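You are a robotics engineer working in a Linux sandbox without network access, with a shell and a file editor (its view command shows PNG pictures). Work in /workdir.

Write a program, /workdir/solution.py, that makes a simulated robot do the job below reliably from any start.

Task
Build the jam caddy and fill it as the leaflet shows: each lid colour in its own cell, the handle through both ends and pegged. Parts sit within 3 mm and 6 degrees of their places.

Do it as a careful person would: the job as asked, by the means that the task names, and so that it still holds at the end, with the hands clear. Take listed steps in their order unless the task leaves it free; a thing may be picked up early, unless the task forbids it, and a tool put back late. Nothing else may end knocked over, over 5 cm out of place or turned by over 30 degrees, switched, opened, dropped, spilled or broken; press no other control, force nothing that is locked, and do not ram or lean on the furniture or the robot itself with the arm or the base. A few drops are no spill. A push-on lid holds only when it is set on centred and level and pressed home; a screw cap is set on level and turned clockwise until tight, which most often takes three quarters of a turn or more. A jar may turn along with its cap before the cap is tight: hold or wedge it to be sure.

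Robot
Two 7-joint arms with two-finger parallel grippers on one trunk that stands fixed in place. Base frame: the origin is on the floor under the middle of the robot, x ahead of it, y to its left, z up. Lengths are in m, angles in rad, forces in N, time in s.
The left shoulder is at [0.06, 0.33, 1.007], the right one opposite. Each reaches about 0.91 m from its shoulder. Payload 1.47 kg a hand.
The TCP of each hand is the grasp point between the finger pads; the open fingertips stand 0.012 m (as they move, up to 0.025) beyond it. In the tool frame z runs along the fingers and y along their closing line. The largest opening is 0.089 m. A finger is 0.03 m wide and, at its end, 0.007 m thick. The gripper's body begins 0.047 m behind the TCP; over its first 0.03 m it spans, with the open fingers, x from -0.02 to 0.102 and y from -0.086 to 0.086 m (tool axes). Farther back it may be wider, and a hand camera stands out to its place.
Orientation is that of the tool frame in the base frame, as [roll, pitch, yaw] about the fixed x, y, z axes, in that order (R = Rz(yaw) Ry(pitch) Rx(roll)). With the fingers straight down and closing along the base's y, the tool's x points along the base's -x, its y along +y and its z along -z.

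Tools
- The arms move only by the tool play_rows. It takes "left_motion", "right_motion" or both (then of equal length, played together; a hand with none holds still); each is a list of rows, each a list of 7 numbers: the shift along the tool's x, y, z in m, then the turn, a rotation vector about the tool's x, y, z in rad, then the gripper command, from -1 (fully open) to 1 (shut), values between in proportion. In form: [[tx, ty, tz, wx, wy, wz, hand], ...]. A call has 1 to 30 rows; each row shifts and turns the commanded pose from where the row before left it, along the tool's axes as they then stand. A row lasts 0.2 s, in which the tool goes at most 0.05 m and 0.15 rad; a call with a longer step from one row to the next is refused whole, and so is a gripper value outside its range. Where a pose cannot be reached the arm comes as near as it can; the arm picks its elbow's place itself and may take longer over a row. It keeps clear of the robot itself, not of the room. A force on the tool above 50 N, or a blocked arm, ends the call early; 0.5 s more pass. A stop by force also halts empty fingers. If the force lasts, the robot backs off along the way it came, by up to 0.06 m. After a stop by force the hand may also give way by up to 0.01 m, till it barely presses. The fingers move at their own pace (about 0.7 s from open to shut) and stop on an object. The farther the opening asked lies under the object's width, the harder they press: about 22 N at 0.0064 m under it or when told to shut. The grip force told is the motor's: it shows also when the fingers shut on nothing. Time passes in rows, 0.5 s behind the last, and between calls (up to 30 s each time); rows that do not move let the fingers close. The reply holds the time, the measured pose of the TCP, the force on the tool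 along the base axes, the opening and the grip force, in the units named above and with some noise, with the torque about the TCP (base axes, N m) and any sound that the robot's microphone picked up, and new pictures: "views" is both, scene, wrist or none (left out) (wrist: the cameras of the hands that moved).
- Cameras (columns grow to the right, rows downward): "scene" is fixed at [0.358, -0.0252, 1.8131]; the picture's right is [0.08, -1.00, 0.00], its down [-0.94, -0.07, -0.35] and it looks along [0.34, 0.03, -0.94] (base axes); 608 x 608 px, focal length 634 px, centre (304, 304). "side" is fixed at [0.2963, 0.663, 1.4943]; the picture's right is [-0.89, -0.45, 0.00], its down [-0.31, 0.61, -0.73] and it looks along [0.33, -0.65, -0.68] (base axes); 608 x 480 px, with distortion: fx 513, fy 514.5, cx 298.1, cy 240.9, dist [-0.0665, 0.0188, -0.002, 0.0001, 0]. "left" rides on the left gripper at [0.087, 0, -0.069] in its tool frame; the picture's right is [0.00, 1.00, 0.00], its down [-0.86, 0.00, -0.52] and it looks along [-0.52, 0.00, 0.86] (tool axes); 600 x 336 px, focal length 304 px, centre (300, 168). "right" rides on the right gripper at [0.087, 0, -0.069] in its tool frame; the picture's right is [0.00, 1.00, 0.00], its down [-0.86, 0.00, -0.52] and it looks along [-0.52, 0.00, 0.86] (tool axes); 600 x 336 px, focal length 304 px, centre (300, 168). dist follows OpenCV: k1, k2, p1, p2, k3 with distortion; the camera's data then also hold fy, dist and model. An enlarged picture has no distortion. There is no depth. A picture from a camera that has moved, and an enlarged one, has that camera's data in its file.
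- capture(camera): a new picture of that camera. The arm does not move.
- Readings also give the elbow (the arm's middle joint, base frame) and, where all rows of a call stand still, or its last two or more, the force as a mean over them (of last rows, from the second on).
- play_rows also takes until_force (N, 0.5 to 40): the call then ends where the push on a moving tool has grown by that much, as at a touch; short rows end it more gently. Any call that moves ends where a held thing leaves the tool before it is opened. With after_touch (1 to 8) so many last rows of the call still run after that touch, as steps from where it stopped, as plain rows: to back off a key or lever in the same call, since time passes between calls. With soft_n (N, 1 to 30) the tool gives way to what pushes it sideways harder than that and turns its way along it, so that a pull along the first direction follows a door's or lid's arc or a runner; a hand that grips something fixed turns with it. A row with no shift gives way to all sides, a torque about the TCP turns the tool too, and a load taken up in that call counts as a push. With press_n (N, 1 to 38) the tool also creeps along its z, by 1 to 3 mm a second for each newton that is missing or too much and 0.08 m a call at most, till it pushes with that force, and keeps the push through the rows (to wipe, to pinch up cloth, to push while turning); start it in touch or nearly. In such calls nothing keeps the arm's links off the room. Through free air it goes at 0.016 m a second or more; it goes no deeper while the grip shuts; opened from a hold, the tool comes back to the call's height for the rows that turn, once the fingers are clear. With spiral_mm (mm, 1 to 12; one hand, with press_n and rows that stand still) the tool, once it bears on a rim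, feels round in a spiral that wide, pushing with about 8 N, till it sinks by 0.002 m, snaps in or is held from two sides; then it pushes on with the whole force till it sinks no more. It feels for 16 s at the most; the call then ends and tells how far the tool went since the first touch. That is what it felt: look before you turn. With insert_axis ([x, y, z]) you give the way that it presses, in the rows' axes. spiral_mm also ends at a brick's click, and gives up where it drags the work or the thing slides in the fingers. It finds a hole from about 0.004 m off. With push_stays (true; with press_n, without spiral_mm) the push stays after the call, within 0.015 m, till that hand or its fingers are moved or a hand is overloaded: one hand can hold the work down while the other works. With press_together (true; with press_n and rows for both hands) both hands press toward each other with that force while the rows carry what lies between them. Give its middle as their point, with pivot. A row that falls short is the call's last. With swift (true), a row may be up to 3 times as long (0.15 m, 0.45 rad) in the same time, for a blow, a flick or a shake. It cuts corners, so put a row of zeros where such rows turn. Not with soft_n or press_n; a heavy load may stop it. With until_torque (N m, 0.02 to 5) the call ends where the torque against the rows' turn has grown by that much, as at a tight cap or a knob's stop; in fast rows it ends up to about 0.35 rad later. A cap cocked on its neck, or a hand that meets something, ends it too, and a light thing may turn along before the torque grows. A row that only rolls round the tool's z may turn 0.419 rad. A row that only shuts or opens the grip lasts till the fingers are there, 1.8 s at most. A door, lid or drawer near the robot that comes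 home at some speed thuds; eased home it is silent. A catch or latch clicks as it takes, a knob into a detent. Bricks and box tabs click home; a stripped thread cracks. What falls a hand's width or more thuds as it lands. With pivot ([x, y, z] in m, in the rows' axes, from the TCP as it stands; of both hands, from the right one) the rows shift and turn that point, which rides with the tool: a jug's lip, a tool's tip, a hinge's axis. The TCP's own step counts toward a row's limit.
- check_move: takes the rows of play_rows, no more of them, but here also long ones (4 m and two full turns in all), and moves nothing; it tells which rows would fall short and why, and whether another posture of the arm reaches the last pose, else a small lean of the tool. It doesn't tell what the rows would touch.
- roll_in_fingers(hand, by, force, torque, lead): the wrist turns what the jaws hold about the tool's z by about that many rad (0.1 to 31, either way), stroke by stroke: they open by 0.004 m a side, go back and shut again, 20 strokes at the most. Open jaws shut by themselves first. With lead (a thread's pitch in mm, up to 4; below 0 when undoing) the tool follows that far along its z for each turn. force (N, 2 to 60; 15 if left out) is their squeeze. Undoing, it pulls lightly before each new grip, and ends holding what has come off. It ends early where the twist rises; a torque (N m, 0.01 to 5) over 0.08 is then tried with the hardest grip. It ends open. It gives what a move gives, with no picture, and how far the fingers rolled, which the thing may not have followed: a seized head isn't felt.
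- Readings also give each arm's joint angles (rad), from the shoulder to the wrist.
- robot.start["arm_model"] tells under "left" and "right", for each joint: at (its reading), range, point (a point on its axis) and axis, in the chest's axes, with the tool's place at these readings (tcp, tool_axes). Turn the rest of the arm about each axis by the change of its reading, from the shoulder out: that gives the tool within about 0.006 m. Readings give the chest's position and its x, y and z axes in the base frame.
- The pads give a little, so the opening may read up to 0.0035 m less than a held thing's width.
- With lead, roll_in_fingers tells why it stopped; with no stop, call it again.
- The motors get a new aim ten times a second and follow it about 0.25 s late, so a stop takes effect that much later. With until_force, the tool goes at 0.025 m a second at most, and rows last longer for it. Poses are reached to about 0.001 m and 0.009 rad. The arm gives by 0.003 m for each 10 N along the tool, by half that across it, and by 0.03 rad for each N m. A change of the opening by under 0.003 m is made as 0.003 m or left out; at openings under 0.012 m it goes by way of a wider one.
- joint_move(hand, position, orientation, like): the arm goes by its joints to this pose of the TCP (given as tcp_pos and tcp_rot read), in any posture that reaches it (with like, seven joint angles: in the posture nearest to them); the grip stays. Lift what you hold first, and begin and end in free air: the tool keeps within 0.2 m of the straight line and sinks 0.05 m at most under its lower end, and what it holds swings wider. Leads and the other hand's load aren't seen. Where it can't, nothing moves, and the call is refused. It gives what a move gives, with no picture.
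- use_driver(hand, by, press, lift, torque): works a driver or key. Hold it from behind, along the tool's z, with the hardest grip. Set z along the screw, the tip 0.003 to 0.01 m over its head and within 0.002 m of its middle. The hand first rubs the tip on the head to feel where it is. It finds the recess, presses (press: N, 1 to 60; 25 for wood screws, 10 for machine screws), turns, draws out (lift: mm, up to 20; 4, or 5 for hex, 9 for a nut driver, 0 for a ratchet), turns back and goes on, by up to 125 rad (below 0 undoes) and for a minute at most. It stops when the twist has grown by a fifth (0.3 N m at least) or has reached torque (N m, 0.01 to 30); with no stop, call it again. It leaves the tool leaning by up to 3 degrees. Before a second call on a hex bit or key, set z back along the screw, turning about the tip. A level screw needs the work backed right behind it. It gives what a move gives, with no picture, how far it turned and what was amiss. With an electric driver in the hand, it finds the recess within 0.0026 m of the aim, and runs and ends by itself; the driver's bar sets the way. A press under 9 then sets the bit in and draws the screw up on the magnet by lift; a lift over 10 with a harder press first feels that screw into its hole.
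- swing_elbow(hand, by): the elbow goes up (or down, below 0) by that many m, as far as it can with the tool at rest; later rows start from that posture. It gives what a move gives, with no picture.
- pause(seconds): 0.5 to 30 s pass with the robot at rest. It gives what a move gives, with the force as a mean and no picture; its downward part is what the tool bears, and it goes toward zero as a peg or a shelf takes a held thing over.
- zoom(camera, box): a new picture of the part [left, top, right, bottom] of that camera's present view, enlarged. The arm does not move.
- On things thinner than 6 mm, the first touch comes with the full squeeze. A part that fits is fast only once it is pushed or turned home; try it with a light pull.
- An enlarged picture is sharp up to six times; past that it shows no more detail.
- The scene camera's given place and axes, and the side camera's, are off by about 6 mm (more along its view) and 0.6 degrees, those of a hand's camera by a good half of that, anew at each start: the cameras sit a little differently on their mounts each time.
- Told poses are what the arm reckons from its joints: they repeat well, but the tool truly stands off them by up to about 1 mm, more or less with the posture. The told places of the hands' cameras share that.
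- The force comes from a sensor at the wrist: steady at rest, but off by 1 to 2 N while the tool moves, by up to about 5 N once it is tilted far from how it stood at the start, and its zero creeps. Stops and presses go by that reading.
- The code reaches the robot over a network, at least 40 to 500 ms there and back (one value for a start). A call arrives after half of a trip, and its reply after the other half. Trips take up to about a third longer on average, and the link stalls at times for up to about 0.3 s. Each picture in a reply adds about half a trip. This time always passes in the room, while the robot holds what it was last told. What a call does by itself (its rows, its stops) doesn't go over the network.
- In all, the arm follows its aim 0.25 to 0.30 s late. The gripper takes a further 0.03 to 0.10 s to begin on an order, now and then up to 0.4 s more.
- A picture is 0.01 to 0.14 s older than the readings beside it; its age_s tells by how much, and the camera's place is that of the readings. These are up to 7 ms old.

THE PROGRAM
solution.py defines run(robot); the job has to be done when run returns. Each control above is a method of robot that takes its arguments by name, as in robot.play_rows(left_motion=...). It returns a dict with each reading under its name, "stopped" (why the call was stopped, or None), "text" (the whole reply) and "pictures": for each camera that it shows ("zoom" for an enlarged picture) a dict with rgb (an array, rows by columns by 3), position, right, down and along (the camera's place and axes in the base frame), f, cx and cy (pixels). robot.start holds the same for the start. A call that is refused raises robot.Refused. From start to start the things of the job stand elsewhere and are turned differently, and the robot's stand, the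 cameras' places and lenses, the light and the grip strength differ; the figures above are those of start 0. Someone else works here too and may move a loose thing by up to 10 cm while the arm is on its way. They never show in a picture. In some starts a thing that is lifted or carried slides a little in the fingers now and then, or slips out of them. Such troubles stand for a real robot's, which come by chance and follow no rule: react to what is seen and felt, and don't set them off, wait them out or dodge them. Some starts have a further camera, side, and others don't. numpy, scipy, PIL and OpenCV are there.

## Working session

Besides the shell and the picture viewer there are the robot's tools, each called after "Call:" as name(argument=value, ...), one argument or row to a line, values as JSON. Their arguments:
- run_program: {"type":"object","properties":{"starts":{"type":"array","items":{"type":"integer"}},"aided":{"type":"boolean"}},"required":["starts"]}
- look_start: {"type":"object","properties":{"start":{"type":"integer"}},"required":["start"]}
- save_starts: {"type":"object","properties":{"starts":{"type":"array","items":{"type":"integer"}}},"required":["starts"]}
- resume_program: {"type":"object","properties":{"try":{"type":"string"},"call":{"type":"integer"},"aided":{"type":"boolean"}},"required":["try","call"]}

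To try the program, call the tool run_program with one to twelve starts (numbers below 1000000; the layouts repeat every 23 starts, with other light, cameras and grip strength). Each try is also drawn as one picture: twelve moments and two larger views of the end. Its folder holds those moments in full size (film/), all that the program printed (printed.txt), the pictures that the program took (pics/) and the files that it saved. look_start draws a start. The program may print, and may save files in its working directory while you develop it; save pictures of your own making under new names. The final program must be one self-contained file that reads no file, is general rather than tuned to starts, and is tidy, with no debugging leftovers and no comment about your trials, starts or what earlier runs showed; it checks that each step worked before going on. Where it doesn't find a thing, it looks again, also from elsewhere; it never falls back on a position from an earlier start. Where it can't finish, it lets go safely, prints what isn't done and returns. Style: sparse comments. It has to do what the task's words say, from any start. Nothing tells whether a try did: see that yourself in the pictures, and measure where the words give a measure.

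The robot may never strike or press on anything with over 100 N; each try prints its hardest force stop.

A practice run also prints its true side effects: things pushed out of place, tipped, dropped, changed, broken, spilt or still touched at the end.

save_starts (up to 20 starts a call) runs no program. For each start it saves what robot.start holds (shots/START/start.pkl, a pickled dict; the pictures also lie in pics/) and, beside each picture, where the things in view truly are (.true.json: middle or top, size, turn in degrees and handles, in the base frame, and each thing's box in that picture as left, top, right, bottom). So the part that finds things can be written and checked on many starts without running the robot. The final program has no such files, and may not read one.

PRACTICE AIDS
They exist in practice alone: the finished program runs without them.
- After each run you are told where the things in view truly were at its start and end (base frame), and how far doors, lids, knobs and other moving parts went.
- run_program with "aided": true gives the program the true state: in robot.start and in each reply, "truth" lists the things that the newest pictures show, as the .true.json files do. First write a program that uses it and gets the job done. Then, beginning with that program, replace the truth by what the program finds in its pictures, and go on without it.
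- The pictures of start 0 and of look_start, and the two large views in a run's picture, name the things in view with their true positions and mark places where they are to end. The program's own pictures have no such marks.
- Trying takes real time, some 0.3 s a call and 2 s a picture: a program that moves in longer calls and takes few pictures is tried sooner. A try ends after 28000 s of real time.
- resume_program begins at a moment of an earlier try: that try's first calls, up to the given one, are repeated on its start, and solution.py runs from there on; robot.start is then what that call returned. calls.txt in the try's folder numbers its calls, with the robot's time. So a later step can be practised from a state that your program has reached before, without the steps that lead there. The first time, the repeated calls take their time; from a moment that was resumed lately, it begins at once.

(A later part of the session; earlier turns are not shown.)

```bash
cd /workdir && cat src/1_geometry.py src/2_vision.py
```

```text
"""Build the jam caddy and fill it as its leaflet shows. Lengths in mm, angles in degrees."""
import itertools
from functools import cached_property, lru_cache

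import cv2
import numpy as np
from scipy.spatial import ConvexHull
from scipy.spatial.transform import Rotation

# ---------------------------------------------------------------- poses (4 x 4)

norm = np.linalg.norm
inv = np.linalg.inv


def twist(v):
    """Pose from a shift and a rotation vector."""
    T = np.eye(4)
    T[:3, :3] = Rotation.from_rotvec(v[3:6], degrees=True).as_matrix()
    T[:3, 3] = v[:3]
    return T


def untwist(T):
    return np.r_[T[:3, 3], Rotation.from_matrix(T[:3, :3]).as_rotvec(degrees=True)]


def shift(x=0.0, y=0.0, z=0.0):
    T = np.eye(4)
    T[:3, 3] = x, y, z
    return T


def turn(x=0.0, y=0.0, z=0.0):
    return twist([0, 0, 0, x, y, z])


def apply(T, points):
    return np.asarray(points, float) @ T[:3, :3].T + T[:3, 3]


def heading(T):
    """Turn of a thing's long (y) axis about the vertical."""
    return np.degrees(np.arctan2(-T[0, 1], T[1, 1]))


def tilt(T):
    return np.degrees(np.arccos(np.clip(T[2, 2], -1, 1)))


def wrap(angle, period=360.0):
    return (angle + period / 2) % period - period / 2


def blend(A, B, t):
    d = untwist(inv(A) @ B)
    return A @ twist(d * t)


# ---------------------------------------------------------------- shapes

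def box(x0, x1, y0, y1, z0, z1):
    return np.array(list(itertools.product((x0, x1), (y0, y1), (z0, z1))), float)


def prism(outline, y0, y1):
    return np.array([(x, y, z) for x, z in outline for y in (y0, y1)], float)


def lathe(*profile, sides=32):
    a = np.arange(sides) * 2 * np.pi / sides
    return np.vstack([np.c_[r * np.cos(a), r * np.sin(a), np.full(sides, z)] for r, z in profile])


class Shape:
    """A union of convex solids, with sample points along its edges."""

    def __init__(self, solids, step=2.0, rings=()):
        hulls = [ConvexHull(s) for s in solids]
        self.solids = [s[h.vertices] for s, h in zip(solids, hulls)]
        self.planes = [np.unique(h.equations.round(5), axis=0) for h in hulls]
        self.balls = [(s.mean(0), norm(s - s.mean(0), axis=1).max()) for s in self.solids]
        self.corners = np.vstack(self.solids)
        self.middle = (self.corners.min(0) + self.corners.max(0)) / 2
        self.radius = norm(self.corners - self.middle, axis=1).max()
        rows = []
        for h in hulls:
            for i, j in ((i, j) for i, near in enumerate(h.neighbors) for j in near if j > i):
                n1, n2 = h.equations[i, :3], h.equations[j, :3]
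                if n1 @ n2 < 0.9999:
                    a, b = h.points[np.intersect1d(h.simplices[i], h.simplices[j])]
                    length = norm(b - a)
                    count = max(1, int(length / step))
                    for t in (np.arange(count) + 0.5) / count:
                        rows.append([*(a + t * (b - a)), *((b - a) / length), *n1, *n2,
                                     n1 @ n2 < 0.6, min(1.0, length / step)])
        rows = np.array(rows)
        P, N1, N2 = rows[:, :3], rows[:, 6:9], rows[:, 9:12]
        self.skin = np.vstack([P, self.corners])
        buried = (self.distance(P + 0.4 * N1 - 0.1 * N2) < 0) | (self.distance(P + 0.4 * N2 - 0.1 * N1) < 0)
        rows = [rows[~buried]]
        for centre, radius, up in rings:
            c, s = np.cos(np.arange(20) * np.pi / 10), np.sin(np.arange(20) * np.pi / 10)
            rows.append(np.c_[centre + radius * np.c_[c, s, 0 * c], -s, c, 0 * c,
                              np.tile([0, 0, up, 0, 0, up, 1, 1.5], (20, 1))])
        rows = np.vstack(rows)
        self.points, self.tangents, self.n1, self.n2 = (rows[:, k:k + 3] for k in (0, 3, 6, 9))
        self.sharp, self.weight = rows[:, 12] > 0, rows[:, 13]

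    def distance(self, points):
        """A lower bound of each point's distance; below 0 inside."""
        return np.min([(points @ p[:, :3].T + p[:, 3]).max(1) for p in self.planes], axis=0)

    def hides(self, points, eye, margin):
        hidden = np.zeros(len(points), bool)
        rays = eye - points
        length2 = (rays ** 2).sum(1)
        for planes, (centre, radius) in zip(self.planes, self.balls):
            if (planes[:, :3] @ eye + planes[:, 3]).max() < 8:
                continue
            t = np.clip(((centre - points) * rays).sum(1) / length2, 0, 1)
            k = np.flatnonzero((norm(points + t[:, None] * rays - centre, axis=1) < radius + 4) & ~hidden)
            if len(k):
                a = points[k] @ planes[:, :3].T + planes[:, 3] - margin
                b = rays[k] @ planes[:, :3].T
                t = -a / np.where(np.abs(b) < 1e-9, 1e-9, b)
                hidden[k] = np.where(b < 0, t, 0).max(1).clip(0) < np.where(b >= 0, t, 1).min(1).clip(None, 1)
        return hidden


def gap(shape_a, pose_a, shape_b, pose_b):
    """Clearance between two placed shapes, up to 30."""
    best = 30.0
    for a, b, T in ((shape_a, shape_b, inv(pose_b) @ pose_a), (shape_b, shape_a, inv(pose_a) @ pose_b)):
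        if norm(apply(T, a.middle) - b.middle) > a.radius + b.radius + best:
            break
        P = apply(T, a.skin)
        P = P[((P > b.corners.min(0) - best) & (P < b.corners.max(0) + best)).all(1)]
        if len(P):
            best = min(best, b.distance(P).min())
    return best


# The caddy's axes: x across it (away from the robot), y along it, z up from its underside.
BOARD_Z = 731.0
FLOOR, WALL, PEAK = 8.0, 46.0, 127.8
GABLE_IN, GABLE_OUT = 85.4, 93.3
SLAT_X, NOTCH_Y, CELL_X, CELL_Y = 59.15, 27.85, 30.8, 55.65
HOLE_Z, PEG_Y = 108.7, 102.0
PLANK_H, JAR_H, PEG_SHAFT, PEG_H = 34.0, 58.0, 22.0, 40.0
BOTH = (1, -1)


def frame_solids():
    solids = [box(-70.4, 70.4, -GABLE_OUT, GABLE_OUT, 0, FLOOR)]
    for s in BOTH:
        inner, outer, rib = s * GABLE_IN, s * GABLE_OUT, s * 80.5
        solids += [box(-70.2, 70.2, inner, outer, FLOOR, WALL),
                   prism([(-52.3, WALL), (52.3, WALL), (22, 99.9), (-22, 99.9)], inner, outer),
                   prism([(-22, 117.5), (22, 117.5), (15, PEAK), (-15, PEAK)], inner, outer)]
        for t in BOTH:
            solids += [box(t * 63.3, t * 70.2, rib, inner, FLOOR, WALL),
                       box(t * 6.5, t * 55.0, rib, inner, FLOOR, WALL),
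                       box(t * 8.6, t * 22, inner, outer, 99.9, 117.5)]
    return solids


def rails(inner, half_length):
    return Shape([box(s * inner, s * (inner + 6.8), -half_length, half_length, 0, 12) for s in BOTH])


SHAPES = {
    "board": Shape([box(-260, 260, -470, 470, -9, 0)], step=40),
    "frame": Shape(frame_solids()),
    "slat": Shape([np.vstack([box(-3.4, 3.4, -83.7, 83.7, 1, 33), box(-2.4, 2.4, -84.7, 84.7, 1, 33),
                              box(-2.4, 2.4, -83.7, 83.7, 0, PLANK_H)])]),
    "long divider": Shape([box(-5.9, 5.9, -84.7, 84.7, 0, 16.7), box(-5.9, 5.9, -24.2, 24.2, 16.7, PLANK_H)]
                          + [box(-5.9, 5.9, s * 31.5, s * 84.7, 16.7, PLANK_H) for s in BOTH]),
    "short divider": Shape([box(-2.9, 2.9, -54.5, 54.5, 17.3, PLANK_H)]
                           + [box(-2.9, 2.9, s * 6.6, s * 54.5, 0, 17.3) for s in BOTH]),
    "jar": Shape([lathe((21, 0), (23, 2), (23, 43), (21, 45)), lathe((22.5, 45), (22.5, 56.5), (21, JAR_H))]),
    "handle": Shape([np.vstack([box(-8, 8, -116.7, 116.7, 2.1, 13.9), box(-5.9, 5.9, -116.7, 116.7, 0, 16),
                                box(-5.7, 5.7, -119, 119, 3.5, 12.5), box(-4.5, 4.5, -119, 119, 2.3, 13.7)])],
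                    rings=[((0, s * PEG_Y, z), 3.3, up) for s in BOTH for z, up in ((16, 1), (0, -1))]),
    "peg": Shape([lathe((2, 0), (3, 2), (3, PEG_SHAFT), sides=16),
                  lathe((7, PEG_SHAFT), (7, PEG_H - 1.5), (5.5, PEG_H), sides=24)], step=1.0),
}
HOLDERS = {
    "slat": rails(4.4, 50), "long divider": rails(6.9, 50), "short divider": rails(3.9, 40),
    "handle": Shape([box(-15, 15, s * 66, s * 77, -10, 0) for s in BOTH]),
    "peg": Shape([lathe((10.5, -1), (10.5, PEG_SHAFT))]),
}

# ---------------------------------------------------------------- the hand

OPEN = 89.0
POINT_DOWN = turn(y=180)
HAND_CAMERA = shift(87, 0, -69) @ turn(y=-31.21) @ turn(z=90)


def tip_reach(opening):
    """How far the fingertips stand beyond the TCP."""
    return np.sqrt(58 ** 2 - (opening / 2 - 7) ** 2) - 33.1


@lru_cache(maxsize=None)
def hand_shape(opening):
    y, z = opening / 2, tip_reach(opening)
    corner_y, corner_z = np.interp(opening, (0, 46, OPEN), (55, 73, 87)), np.interp(opening, (0, OPEN), (-36, -62))
    solids = [np.vstack([box(-21, 21, -48, 48, -47, -48), box(-29, 29, -50, 50, -90, -91),
                         box(-38, 38, -44, 44, -145, -146)]),
              lathe((46, -146), (50, -290), sides=8),
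              box(-56, -28, -17, 17, -120, -79),
              prism([(95, -63), (111, -86), (88, -98), (74, -75)], -14, 14),
              prism([(33, -126), (33, -112), (80, -82), (87, -92)], -6, 6)]
    for s in BOTH:
        knuckle = box(-1, 1, s * (y + 3), s * (y + 18), z - 52, z - 37)
        solids += [box(-15.5, 15.5, s * y, s * (y + 6.5), z - 38, z),
                   box(-8.5, 8.5, s * (y + 5), s * (y + 12.5), z - 40, z - 7),
                   np.vstack([knuckle * (13, 1, 1), box(-13, 13, s * 12, s * 28, -60, -55)]),
                   np.vstack([knuckle * (8, 1, 1),
                              box(-8, 8, s * (corner_y - 10), s * corner_y, corner_z - 8, corner_z + 3),
                              box(-8, 8, s * 44, s * 50, corner_z - 25, corner_z - 20)])]
    return Shape(solids, step=4.0)


def hand_at(opening):
    return hand_shape(int(round(np.clip(opening, 0, OPEN))))


class Thing:
    """pose is given in the parent's axes: the base (None), a hand's name, or another thing."""

    def __init__(self, kind, pose, colour=None, shape=None, parent=None):
        self.kind, self.pose, self.colour, self.parent = kind, pose, colour, parent
        self.shape = shape or SHAPES[kind]
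        self.name = f"{colour} jar" if kind == "jar" else kind


# ---------------------------------------------------------------- pictures

# Hue range and saturation range, after balancing on the cream board.
COLOURS = {
    "red": (-14, 13, 0.45, 1), "orange": (15, 40, 0.55, 1), "yellow": (46, 68, 0.42, 1),
    "green": (80, 130, 0.35, 1), "blue": (205, 245, 0.42, 1), "purple": (262, 315, 0.3, 1),
    "wood": (8, 42, 0.24, 1), "pine": (22, 56, 0.13, 0.68), "paint": (85, 175, 0.14, 1),
    "cream": (-180, 180, 0, 0.16),
}
LIDS = ("red", "orange", "yellow", "green", "blue", "purple")
OPPONENT = np.array([[0.33, 0.33, 0.33], [1.2, -1.2, 0], [0.7, 0.7, -1.4]], np.float32).T


class View:
    """One picture, with where its camera and both hands stood."""

    def __init__(self, camera, picture, mount, hands, cream=(1.0, 0.89, 0.7)):
        self.camera, self.mount, self.hands = camera, mount, hands
        self.rgb = np.asarray(picture["rgb"])[..., :3]
        self.told = shift(*np.asarray(picture["position"]) * 1000)
        axes = np.array([picture["right"], picture["down"], picture["along"]]).T
        self.told[:3, :3] = Rotation.from_matrix(axes).as_matrix()
        self.f, self.centre = picture["f"], np.array([picture["cx"], picture["cy"]]) - 0.5
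        self.size = np.array(self.rgb.shape[1::-1])
        self.nudge = np.eye(4)
        self.small = cv2.resize(self.rgb, None, fx=0.125, fy=0.125, interpolation=cv2.INTER_AREA) + 2.0
        self.grid = np.dstack(np.meshgrid(*(np.linspace(0, 1, n) for n in self.small.shape[1::-1])))
        x, y, _ = np.moveaxis(self.ground(self.grid * self.size, BOARD_Z), 2, 0)
        red, _, blue = np.moveaxis(self.small, 2, 0)
        self.pale = ((x > 500) & (x < 850) & (np.abs(y) < 520) & (self.small.min(2) > 50) & (red < 252)
                     & (blue > 0.5 * red) & (blue < 0.97 * red))
        self.cream = np.median((self.small / red[..., None])[self.pale], 0) if self.pale.mean() > 0.2 else cream
        self.gain = (np.mean(self.cream) / np.array(self.cream)).astype(np.float32)
        self.image = cv2.GaussianBlur(self.rgb.astype(np.float32), (0, 0), 0.7) * self.gain

    @cached_property
    def tones(self):
        """The picture relative to the colour that the board has at each place in it."""
        u, v = 2 * self.grid.reshape(-1, 2).T - 1
        A, logs = np.c_[u * 0 + 1, u, v, u * u, u * v, v * v], np.log(self.small * self.gain).reshape(-1, 3)
        level = np.percentile(logs, 75)
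        weight = use = 1.0 * (self.pale.ravel() & (np.ptp(logs, axis=1) < 0.2))
        for spread in (0.15, 0.1, 0.06):
            field = level + A @ np.linalg.solve(A.T @ (A * weight[:, None]) + np.diag([0.3, 1, 1, 2, 2, 2]),
                                                A.T @ ((logs - level) * weight[:, None]))
            weight = use / (1 + (np.abs(logs - field).max(1) / spread) ** 2) ** 2
        field = np.exp(field).reshape(self.small.shape).astype(np.float32)
        return (self.image + 2) / cv2.resize(field, self.rgb.shape[1::-1])

    @property
    def pose(self):
        return self.told @ self.mount.pose @ self.nudge

    def project(self, points):
        c = apply(inv(self.pose), points)
        depth = c[..., 2]
        return c[..., :2] / np.maximum(depth, 1.0)[..., None] * self.f + self.centre, depth

    def ground(self, uv, z):
        """Where the rays through these pixels meet the level z."""
        T = self.pose
        uv = (np.asarray(uv, float) - self.centre) / self.f
        rays = np.concatenate([uv, np.ones_like(uv[..., :1])], axis=-1) @ T[:3, :3].T
        return T[:3, 3] + rays * ((z - T[2, 3]) / np.minimum(rays[..., 2:], -1e-3))

    def inside(self, uv, border=2):
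        return ((uv >= border) & (uv <= self.size - 1 - border)).all(-1)

    def place(self, thing):
        if thing.parent is None:
            return thing.pose
        if isinstance(thing.parent, str):
            return self.hands[thing.parent][0] @ thing.pose
        return self.place(thing.parent) @ thing.pose

    def colour(self, name):
        """How much each pixel is of that colour, from 0 to 1."""
        h0, h1, s0, s1 = COLOURS[name]
        hue, sat, value = cv2.split(cv2.cvtColor(self.tones, cv2.COLOR_RGB2HSV))
        off = np.abs(wrap(hue - (h0 + h1) / 2)) - (h1 - h0) / 2
        if name == "pine":
            sat = sat + 0.15 * np.log(value)
        return (np.clip(1 - off / 6, 0, 1) * np.clip(0.5 + (sat - s0) / (0.8 * s0 + 1e-6), 0, 1)
                * np.clip(1 - (sat - s1) / 0.1, 0, 1) * np.clip(value / 0.05 - 1, 0, 1)).astype(np.float32)

    def outlines(self, shape, T):
        """Each solid's outline in pixels."""
        out = []
        for solid in shape.solids:
            uv, depth = self.project(apply(T, solid))
            if depth.min() > 12:
                out.append(cv2.convexHull(uv.clip(-20000, 20000).astype(np.float32))[:, 0])
        return out

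    def cover(self, placed, grow=0):
        mask = np.zeros(self.rgb.shape[:2], np.uint8)
        for shape, T in placed:
            for outline in self.outlines(shape, T):
                cv2.fillConvexPoly(mask, (outline * 8).round().astype(np.int32), 1, shift=3)
        return cv2.dilate(mask, np.ones((2 * grow + 1,) * 2, np.uint8)) > 0

    def hand_shapes(self):
        return [(hand_at(opening), T) for T, opening in self.hands.values()]

    def edges(self, thing, others):
        """The thing's edge samples that show in this picture: indices, points, pixels, normals, pixels per mm."""
        shape, T, camera = thing.shape, self.place(thing), self.pose
        eye = apply(inv(T), camera[:3, 3])
        rays = eye - shape.points
        rays /= norm(rays, axis=1)[:, None]
        a, b = (rays * shape.n1).sum(1), (rays * shape.n2).sum(1)
        outline = a * b < 0
        k = np.flatnonzero((outline | (shape.sharp & (a > 0.1) & (b > 0.1)))
                           & (np.abs((rays * shape.tangents).sum(1)) < 0.96))
        X = apply(T, shape.points[k])
        uv, depth = self.project(X)
        keep = self.inside(uv, 5) & (depth > 30) & (X[:, 2] > BOARD_Z + 2.5)
        keep[keep] = ~shape.hides(shape.points[k[keep]], eye, -0.2)
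        blockers = [(o.shape, self.place(o), -0.2 if o.parent is thing else 0.6) for o in others if o is not thing]
        for other, placed, margin in blockers + [(s, p, 1.2) for s, p in self.hand_shapes()]:
            back = inv(placed)
            keep[keep] = ~other.hides(apply(back, X[keep]), apply(back, camera[:3, 3]), margin)
        k, X, uv, depth = k[keep], X[keep], uv[keep], depth[keep]
        along = self.project(X + 0.1 * shape.tangents[k] @ T[:3, :3].T)[0] - uv
        normals = np.c_[-along[:, 1], along[:, 0]] / norm(along, axis=1)[:, None]
        return k, X, uv, normals, self.f / depth, np.where(outline[k], 1.0, 0.5) * shape.weight[k]

    def nearest_edge(self, uv, normals, reach):
        """Offset along each normal to the best colour step within reach (pixels), and its contrast."""
        span = np.ceil(reach.max())
        d = np.arange(-span - 1.5, span + 2, 0.5)
        tangents = np.c_[normals[:, 1], -normals[:, 0]]
        profile = 0
        for side in (-1.5, 0, 1.5):
            q = (uv[:, None] + normals[:, None] * d[:, None] + side * tangents[:, None]).astype(np.float32)
            profile = profile + cv2.remap(self.image, q[..., 0], q[..., 1], cv2.INTER_CUBIC,
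                                          borderMode=cv2.BORDER_REPLICATE) / 3
        step = norm((profile[:, 2:] - profile[:, :-2]) @ OPPONENT, axis=2)
        contrast = step[:, 1:-1] / (profile[:, 2:-2].mean(2) + 25)
        peak = (step[:, 1:-1] >= step[:, 2:]) & (step[:, 1:-1] > step[:, :-2])
        d = d[2:-2]
        score = peak * np.minimum(contrast, 0.2 + 0.2 * contrast) * np.exp(-(d / reach[:, None]) ** 2)
        k, i = score.argmax(1), np.arange(len(uv))
        a, b, c = step[i, k], step[i, k + 1], step[i, k + 2]
        found = (score[i, k] > 0) & (np.abs(d[k]) < 1.5 * reach)
        return (d[k] + 0.25 * (a - c) / np.minimum(a - 2 * b + c, -1e-6)) * found, contrast[i, k] * found


class Mount:
    """How a camera truly sits, against where it is told to be."""

    def __init__(self):
        self.pose = np.eye(4)


FINE = (2.5, 2, 1.5, 1.2, 0.9, 0.7, 0.6)
COARSE = (6, 5, 4, 3) + FINE


def fit(views, used, world, free, reaches=FINE):
    """Move the free things, mounts and views until the edges of the used things match the pictures.

    free maps each of them to the spread of its six degrees of freedom, in its own axes.
    Returns, for each used thing, the share of its edge samples that match and their number.
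    """
    slot = {key: slice(6 * i, 6 * i + 6) for i, key in enumerate(free)}
    field = {key: "nudge" if isinstance(key, View) else "pose" for key in free}
    first = {key: getattr(key, field[key]).copy() for key in free}
    stiffness = np.concatenate([1 / np.maximum(np.array(s, float), 1e-4) ** 2 for s in free.values()] or [[]])
    tally = {}

    def slopes(T, X, direction):
        local, pull = apply(inv(T), X), direction @ T[:3, :3]
        return np.c_[pull, np.radians(np.cross(local, pull))]

    for reach in reaches:
        rows = []
        for view, thing in itertools.product(views, used):
            k, X, uv, normals, scale, weight = view.edges(thing, world)
            if len(k) < 4:
                continue
            window = np.maximum(reach * scale, 1.5)
            offset, contrast = view.nearest_edge(uv, normals, window)
            camera = view.pose
            across = np.c_[normals, -((uv - view.centre) / view.f * normals).sum(1)] @ camera[:3, :3].T
            J = np.zeros((len(k), len(stiffness)))
            link = thing
            while isinstance(link, Thing):
                if link in slot:
                    J[:, slot[link]] = slopes(view.place(link), X, across)
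                link = link.parent
            for key in (view, view.mount):
                if key in slot:
                    J[:, slot[key]] = -slopes(camera, X, across)
            noise = 2.5 ** 2 * (0.2 ** 2 + (0.25 / scale) ** 2)
            rows.append((J, offset / scale, weight * np.clip(contrast / 0.12, 0, 1) ** 2 / noise,
                         0.45 * window / scale, contrast, weight, np.full(len(k), used.index(thing)),
                         np.maximum(0.6, 0.8 / scale)))
        if not rows:
            return {thing: (0.0, 0) for thing in used}
        J, miss, trust, width, contrast, weight, owner, allowed = (np.concatenate(c) for c in zip(*rows))
        delta = np.zeros(len(stiffness))
        if free:
            drift = np.concatenate([untwist(inv(first[key]) @ getattr(key, field[key])) for key in free])
            for _ in range(6):
                w = trust / (1 + ((miss - J @ delta) / width) ** 2) ** 2
                delta = np.linalg.solve(J.T @ (J * w[:, None]) + np.diag(stiffness),
                                        J.T @ (w * miss) - stiffness * drift)
            for key in free:
                setattr(key, field[key], getattr(key, field[key]) @ twist(delta[slot[key]]))
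        good = (np.abs(miss - J @ delta) < allowed) & (contrast > 0.05)
        for i, thing in enumerate(used):
            total = weight[owner == i].sum()
            tally[thing] = (weight[good & (owner == i)].sum() / max(total, 1e-6), int((owner == i).sum()))
    return tally


def spot(view, shape, like, known, guess, reach, turns=(0,), cell=1.5):
    """Slide and turn the shape's outline over a colour map, near the guess. Returns the best pose and its score.

    like is the map; known marks the pixels that count.
    """
    middle = apply(guess, shape.middle)
    level = middle[2]
    candidates = []
    for angle in turns:
        T = shift(*middle) @ turn(z=angle) @ shift(*-middle) @ guess
        candidates.append((T, [(view.ground(o, level)[:, :2] - middle[:2]) / cell for o in view.outlines(shape, T)]))
    if not all(outlines for _, outlines in candidates):
        return guess, 0.0
    band = max(2, int(round(max(min(5.0, shape.radius / 5), shape.radius / 25) / cell)))
    half = int(min(np.abs(np.vstack([o for _, outlines in candidates for o in outlines])).max(), 400)) + band + 2
    slide = int(np.ceil(reach / cell))
    axis = np.arange(-half - slide, half + slide + 1) * cell
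    X, Y = np.meshgrid(middle[0] + axis, middle[1] + axis)
    uv, depth = view.project(np.dstack([X, Y, np.full(X.shape, level)]))
    uv = uv.astype(np.float32)
    counts = cv2.remap(known.astype(np.float32), uv[..., 0], uv[..., 1], cv2.INTER_LINEAR) * (depth > 1)
    like = cv2.remap(like, uv[..., 0], uv[..., 1], cv2.INTER_LINEAR) * counts
    best = guess, 0.0
    for T, outlines in candidates:
        body = np.zeros((2 * half + 1,) * 2, np.uint8)
        for outline in outlines:
            cv2.fillConvexPoly(body, ((outline + half) * 16).round().astype(np.int32), 1, shift=4)
        ring = cv2.dilate(body, cv2.getStructuringElement(cv2.MORPH_ELLIPSE, (2 * band + 1,) * 2)) - body
        score = 0
        for mask, sign in ((body, 1), (ring, -1)):
            hit, seen = (cv2.matchTemplate(m, mask.astype(np.float32), cv2.TM_CCORR) for m in (like, counts))
            score = score + sign * hit / (0.85 * seen + 0.15 * mask.sum())
        row, column = np.unravel_index(score.argmax(), score.shape)
        if score[row, column] > best[1]:
            best = shift((column - slide) * cell, (row - slide) * cell) @ T, float(score[row, column])
    return best


def blobs(like, least):
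    """Centre, area and pixels of each patch of a colour map."""
    count, labels, stats, centres = cv2.connectedComponentsWithStats((like > 0.5).astype(np.uint8))
    order = [i for i in np.argsort(-stats[:, 4]) if i and stats[i, 4] >= least]
    return [(centres[i], stats[i, 4], np.argwhere(labels == i)[:, ::-1]) for i in order[:12]]


def read_plan(view, axes):
    """The lid colours of the leaflet's view from above: {(row, column): colour}, rows from near, columns from right."""
    discs = {c: [(p, a) for p, a, _ in blobs(view.colour(c), 12)] for c in LIDS if c != "orange"}
    cells = list(itertools.product(range(2), range(3)))
    for anchor, area in discs["blue"]:
        size = np.sqrt(area)
        picks = {}
        for colour, found in discs.items():
            near = [(a, tuple(p)) for p, a in found if norm(p - anchor) < 5.5 * size and 0.35 < a / area < 3]
            if near:
                picks[colour] = max(near)[1]
        if len(picks) < len(discs):
            continue
        P = apply(inv(axes), view.ground(list(picks.values()), BOARD_Z + 30))[:, :2]
        for layout in itertools.permutations(cells, len(picks)):
            A = np.c_[np.array(layout), np.ones(len(layout))]
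            (row, column, _), *_ = solution = np.linalg.lstsq(A, P, rcond=None)
            if (row[0] > 1.5 * abs(row[1]) and column[1] > 1.5 * abs(column[0])
                    and np.abs(A @ solution[0] - P).max() < 0.15 * column[1]):
                plan = dict(zip(layout, picks))
                return {cell: plan.get(cell, "orange") for cell in cells}
    return None
```

```bash
cd /workdir && cat src/3_arm.py src/4_world.py src/9_dev.py
```

```text
# ---------------------------------------------------------------- the robot

ARM_LENGTH, WRIST_BACK, WRIST_SIDE = 649.0, 247.0, 76.0


class Trouble(Exception):
    """A step that could not be finished."""


def tool(yaw, lean=0.0):
    """Fingers down. At yaw 90 the camera is on the right, at 180 on the far side; leaning raises it."""
    return turn(z=yaw) @ POINT_DOWN @ turn(y=lean)


def raised(T, height):
    return shift(z=height) @ T


def steps_between(A, B, stride):
    """Poses from A to B; the hand turns by way of yaw 180, where the wrist has room."""
    a, b = heading(A) % 360, heading(B) % 360
    RA, RB = turn(z=-a) @ shift(*-A[:3, 3]) @ A, turn(z=-b) @ shift(*-B[:3, 3]) @ B
    angle = abs(b - a) + norm(untwist(inv(RA) @ RB)[3:])
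    count = max(1, int(np.ceil(max(norm(B[:3, 3] - A[:3, 3]) / stride, angle / 7.5))))
    return [shift(*(A[:3, 3] + t * (B[:3, 3] - A[:3, 3]))) @ turn(z=a + t * (b - a)) @ blend(RA, RB, t)
            for t in np.arange(1, count + 1) / count]


class Hand:
    def __init__(self, rig, side, start):
        self.rig, self.side, self.sign = rig, side, 1 if side == "left" else -1
        self.shoulder = (np.array(start["chest position"]) + start["arm_model"][side]["point"][1]) * 1000
        self.command, self.load = -1.0, None
        self.read(start)
        self.aim = self.pose

    def read(self, reply):
        if f"{self.side}_tcp_pos" in reply:
            self.pose = shift(*np.array(reply[f"{self.side}_tcp_pos"]) * 1000)
            self.pose[:3, :3] = Rotation.from_euler("xyz", reply[f"{self.side}_tcp_rot"]).as_matrix()
            self.opening = reply[f"{self.side}_width"] * 1000
            self.force = np.array(reply.get(f"{self.side}_mean force", reply[f"{self.side}_ft_force"]))
            self.joints = np.array(reply[f"{self.side}_joint angles"])
            self.elbow = np.array(reply[f"{self.side}_elbow"]) * 1000

    def spare_reach(self, T):
        wrist = apply(T, (0, 0, -WRIST_BACK)) - self.shoulder
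        along = wrist @ T[:3, 2]
        return ARM_LENGTH - np.hypot(along, np.sqrt(wrist @ wrist - along ** 2) - WRIST_SIDE)

    def bearing(self, T):
        x, y, _ = apply(T, (0, 0, -WRIST_BACK)) - self.shoulder
        return np.degrees(np.arctan2(y, x))

    def wrist_turn(self, T):
        return heading(T) % 360 - 180 - self.bearing(T)

    def within_reach(self, T):
        while self.spare_reach(T) < 15:
            back = self.shoulder[:2] - T[:2, 3]
            T = shift(*(5 * back / norm(back))) @ T
        return T

    def play(self, steps, **options):
        rows = [[*map(float, s[:3] / 1000), *map(float, np.radians(s[3:])), self.command] for s in steps]
        return self.rig.call("play_rows", **{f"{self.side}_motion": rows}, **options)["stopped"]

    def move(self, *poses, stride=40.0, guard=None, rest=0):
        """Go through the poses, stopping at a push of guard newtons. Tells whether the hand got there."""
        path = [self.aim]
        for T in poses:
            path += steps_between(path[-1], T, stride)
        steps = [untwist(inv(A) @ B) for A, B in zip(path, path[1:])] + rest * [np.zeros(6)]
        options = {"until_force": guard} if guard else {}
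        stopped = any(self.play(steps[i:i + 30], **options) for i in range(0, len(steps), 30))
        passed = [blend(A, B, t) for A, B in zip(path, path[1:]) for t in np.linspace(0, 1, 41)] if stopped else path[-1:]
        aim = min(passed, key=lambda T: norm(untwist(inv(T) @ self.pose)))
        miss = untwist(inv(aim) @ self.pose)
        on_track = norm(miss[:3]) < 3 and norm(miss[3:]) < 1.5
        self.aim = aim if on_track else self.pose
        return on_track and not stopped

    def step(self, by, **options):
        return self.move(shift(*by) @ self.aim, **options)

    def trim(self, T, point, way):
        """Bring a point of the tool as near to its place, across way, as the arm's steps of a millimetre allow."""
        for _ in range(2):
            angles = untwist(T @ inv(self.pose))[3:]
            angles[np.abs(angles) < 0.33] = 0
            swing = turn(*angles)
            off = apply(T, point) - self.pose[:3, 3] - apply(swing, self.pose[:3, :3] @ point)
            off = np.where(np.abs(off) < 0.6 + np.abs(way), 0, np.round(off))
            if not (off.any() or angles.any()):
                break
            self.move(shift(*(self.aim[:3, 3] + off)) @ swing @ shift(*-self.aim[:3, 3]) @ self.aim, guard=5)

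    def feel(self):
        self.play(np.zeros((3, 6)))
        return self.force

    def grip(self, opening):
        self.command = float(np.clip(1 - 2 * opening / OPEN, -1, 1))
        self.play(np.zeros((1, 6)))

    def repose(self, T):
        """Go to T by the joints, ending with the elbow on top."""
        turns = np.radians([-self.bearing(T), self.wrist_turn(T)]) * self.sign
        try:
            self.rig.call("joint_move", hand=self.side, position=(T[:3, 3] / 1000).tolist(),
                          orientation=Rotation.from_matrix(T[:3, :3]).as_euler("xyz").tolist(),
                          like=[float(turns[0]), 0.0, 0.0, 1.8, 0.0, 1.3, float(turns[1])])
        except self.rig.robot.Refused:
            return False
        self.aim = self.pose
        return norm(self.pose[:3, 3] - T[:3, 3]) < 10


class Rig:
    def __init__(self, robot):
        self.robot = robot
        self.hands = {side: Hand(self, side, robot.start) for side in ("left", "right")}
        self.mounts = {camera: Mount() for camera in ("scene", "left", "right")}
        self.lenses = {camera: View(camera, robot.start["pictures"][camera], mount, {})
                       for camera, mount in self.mounts.items()}

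    def call(self, name, **arguments):
        reply = getattr(self.robot, name)(**arguments)
        for hand in self.hands.values():
            hand.read(reply)
        return reply

    def look(self, camera, points=None, most=4.0):
        """A new picture, enlarged onto the points if any are given."""
        lens = self.lenses[camera]
        size = lens.size
        if points is not None:
            if camera in self.hands:
                lens.told = self.hands[camera].pose @ HAND_CAMERA
            uv = lens.project(points)[0].clip(0, lens.size)
            low, high = uv.min(0), uv.max(0)
            size = lens.size * np.clip(((high - low + 16) / lens.size).max(), 1 / most, 1)
        if size[0] < 0.9 * lens.size[0]:
            corner = ((low + high - size) / 2).clip(0, lens.size - size)
            reply = self.call("zoom", camera=camera, box=[int(round(v)) for v in (*corner, *(corner + size))])
            picture = reply["pictures"]["zoom"]
        else:
            picture = self.call("capture", camera=camera)["pictures"][camera]
        view = View(camera, picture, lens.mount, {s: (h.pose, h.opening) for s, h in self.hands.items()}, lens.cream)
        lens.cream = view.cream
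        return view


# ---------------------------------------------------------------- what stands where

PARTS = ([("frame", "wood"), ("handle", "wood")] + [("jar", colour) for colour in LIDS]
         + 2 * [("slat", "paint")] + [("long divider", "pine")] + 2 * [("short divider", "pine")]
         + 2 * [("peg", "red")])
MARKS = {"jar": Shape(SHAPES["jar"].solids[1:]), "peg": Shape(SHAPES["peg"].solids[1:])}
RESTING = {"handle": 10.0, "peg": 1.0}
FOUND = 0.4


def match(view, thing, world, guesses, reach, turns, cell=1.5):
    """The pose near any of the guesses at which the thing's colour shows best, and its score."""
    taken = [(o.shape, view.place(o)) for o in world if o is not thing and o.kind not in ("board", "holder")]
    known = ~(view.cover(taken, 2) | view.cover(view.hand_shapes(), 5))
    for board in (o for o in world if o.kind == "board" and o is not thing):
        where = apply(inv(board.pose), view.ground(view.grid * view.size, BOARD_Z))
        near_part = (where[..., 0] > -252) & (where[..., 0] < 62) & (np.abs(where[..., 1]) < 455)
        known &= cv2.resize(near_part.astype(np.float32), view.rgb.shape[1::-1]) > 0.5
    like, shape = view.colour(thing.colour), MARKS.get(thing.kind, thing.shape)
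    turns = (0,) if thing.kind in MARKS else turns
    return max((spot(view, shape, like, known, guess, reach, turns, cell) for guess in guesses),
               key=lambda found: found[1], default=(thing.pose, 0.0))


def search(views, thing, world, board):
    """Look for the thing all over the near part of the board. Returns its pose and score."""
    best = thing.pose, 0.0
    tiles = [board.pose @ shift(x, y, RESTING.get(thing.kind, 0)) for x in (-190, -50) for y in range(-420, 421, 140)]
    for turns in ((0,), range(-90, 90, 10)):
        for view in views:
            guesses = [T for T in tiles if view.inside(view.project(T[:3, 3])[0], -20)]
            pose, _ = match(view, thing, world, guesses, 80, turns, 2.0)
            best = max(best, match(view, thing, world, [pose], 12, np.arange(-6, 7, 1.5)), key=lambda b: b[1])
        if best[1] > 1.3 * FOUND:
            break
    return best




# ================= dev hooks =================
import pickle, re, sys, time, copy, traceback
np.set_printoptions(precision=2, suppress=True, linewidth=200)
LOG = open("log.txt", "w", buffering=1) if not sys.modules.get("tools") else sys.stdout
TXT = open("texts.txt", "w", buffering=1) if not sys.modules.get("tools") else None
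N = {"call": 0, "fit": 0, "view": 0, "t0": time.time()}
def log(*a): print(*a, file=LOG)
def p4(T): return f"({T[0,3]:.1f},{T[1,3]:.1f},{T[2,3]:.1f} h{heading(T):.2f} t{tilt(T):.1f})"
_call = Rig.call
def call(self, name, **k):
    r = _call(self, name, **k); N["call"] += 1
    if name not in ("capture", "zoom"):
        h = self.hands[k.get("hand") or ("left" if "left_motion" in k else "right")]
        snd = [l for l in r["text"].split("\n") if re.match(r"\s*(sound|heard|micro|note|warn)", l, re.I)]
        log(f"  #{N['call']} {name[:5]} {h.side[0]} {p4(h.pose)} w{h.opening:.1f} F{h.force} sp{h.spare_reach(h.pose):.0f} j7 {h.joints[6]:.1f} ey{h.elbow[1]:.0f}",
            k.get("until_force", ""), (r["stopped"] or "")[:75], r.get("heard") or "")
        N["text"] = r["text"]; TXT.write(f"#{N['call']} {sorted(set(r) - set(self.robot.start))} {r['text']}\n")
    return r
Rig.call = call
_look = Rig.look
def look(self, *a, **k):
    v = _look(self, *a, **k); N["view"] += 1; v.id = N["view"]; return v
Rig.look = look
def strip(v):
    return dict(camera=v.camera, rgb=cv2.imencode(".png", v.rgb)[1], told=v.told, f=v.f, centre=v.centre, hands=v.hands, cream=v.cream, mount=v.mount.pose, nudge=v.nudge)
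def dump(name, views, world, **more):
    idx = {id(t): i for i, t in enumerate(world)}
    W = [(t.kind, t.pose, t.colour, idx.get(id(t.parent), t.parent) if isinstance(t.parent, Thing) else t.parent, [k for k, s in HOLDERS.items() if s is t.shape]) for t in world]
    pickle.dump(dict(views=[strip(v) for v in views], world=W, **more), open(name + ".pkl", "wb"))
_fit = fit
def fit(views, used, world, free, reaches=FINE):
    N["fit"] += 1; before = {t: t.pose for t in used}
    dump(f"fit{N['fit']:03d}", views, world, used=[world.index(t) for t in used if t in world], reaches=reaches,
         free=[(("thing", world.index(k)) if isinstance(k, Thing) else ("view", views.index(k)) if isinstance(k, View) else ("mount", [v.camera for v in views if v.mount is k][0]), s) for k, s in free.items()])
    out = _fit(views, used, world, free, reaches)
    log(f" fit{N['fit']}", *[f"{t.name} {out[t][0]:.2f}/{out[t][1]} d{untwist(inv(before[t]) @ t.pose)}" for t in used],
        *[f"mount {untwist(k.pose)}" for k in free if isinstance(k, Mount)], "nudge", *[f"{norm(k.nudge[:3,3]):.2f}" for k in free if isinstance(k, View)])
    return out
_sight = Job.sight
def sight(self, view, thing, reach):
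    dump(f"sight{view.id:03d}", [view], self.world, used=[self.world.index(thing)])
    b = thing.pose; ok = _sight(self, view, thing, reach); log(f" sight{view.id} {thing.name} r{reach} {ok} {p4(thing.pose)} moved {apart(thing.shape, b, thing.pose):.1f}"); return ok
Job.sight = sight
def traced(name):
    f = getattr(Job, name)
    def g(self, *a, **k):
        log(f"{name} {' '.join(x.name if isinstance(x, Thing) else x.side for x in a if isinstance(x, (Thing, Hand)))} [call {N['call']}, {time.time() - N['t0']:.0f}s]")
        r = f(self, *a, **k)
        if name == "choose": log("   ->", p4(r[0]), "held", untwist(r[1]), "end", p4(r[2]))
        if name == "confirm": log("   => ", a[1].name, p4(a[1].pose))
        if name == "line_up": log("   lined", untwist(inv(a[2]()) @ self.place(a[1])))
        if name == "ease": log("   eased", r)
        return r
    setattr(Job, name, g)
for n in ("survey", "draw_frame_near", "calibrate", "calibrate_scene", "take", "seat", "release", "put", "choose", "thread_handle", "pin", "line_up", "ease", "confirm"):
    if hasattr(Job, n): traced(n)
_init = Trouble.__init__
def tinit(self, *a): log("TROUBLE", *a); Exception.__init__(self, *a)
Trouble.__init__ = tinit

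def run(robot):
    job = Job(robot)
    try:
        job.run()
    except Exception as e:
        print("Not done:", e); log(traceback.format_exc()[-600:])
        dump("end", [job.rig.look(c) for c in ("scene", "left", "right")], job.world)
```

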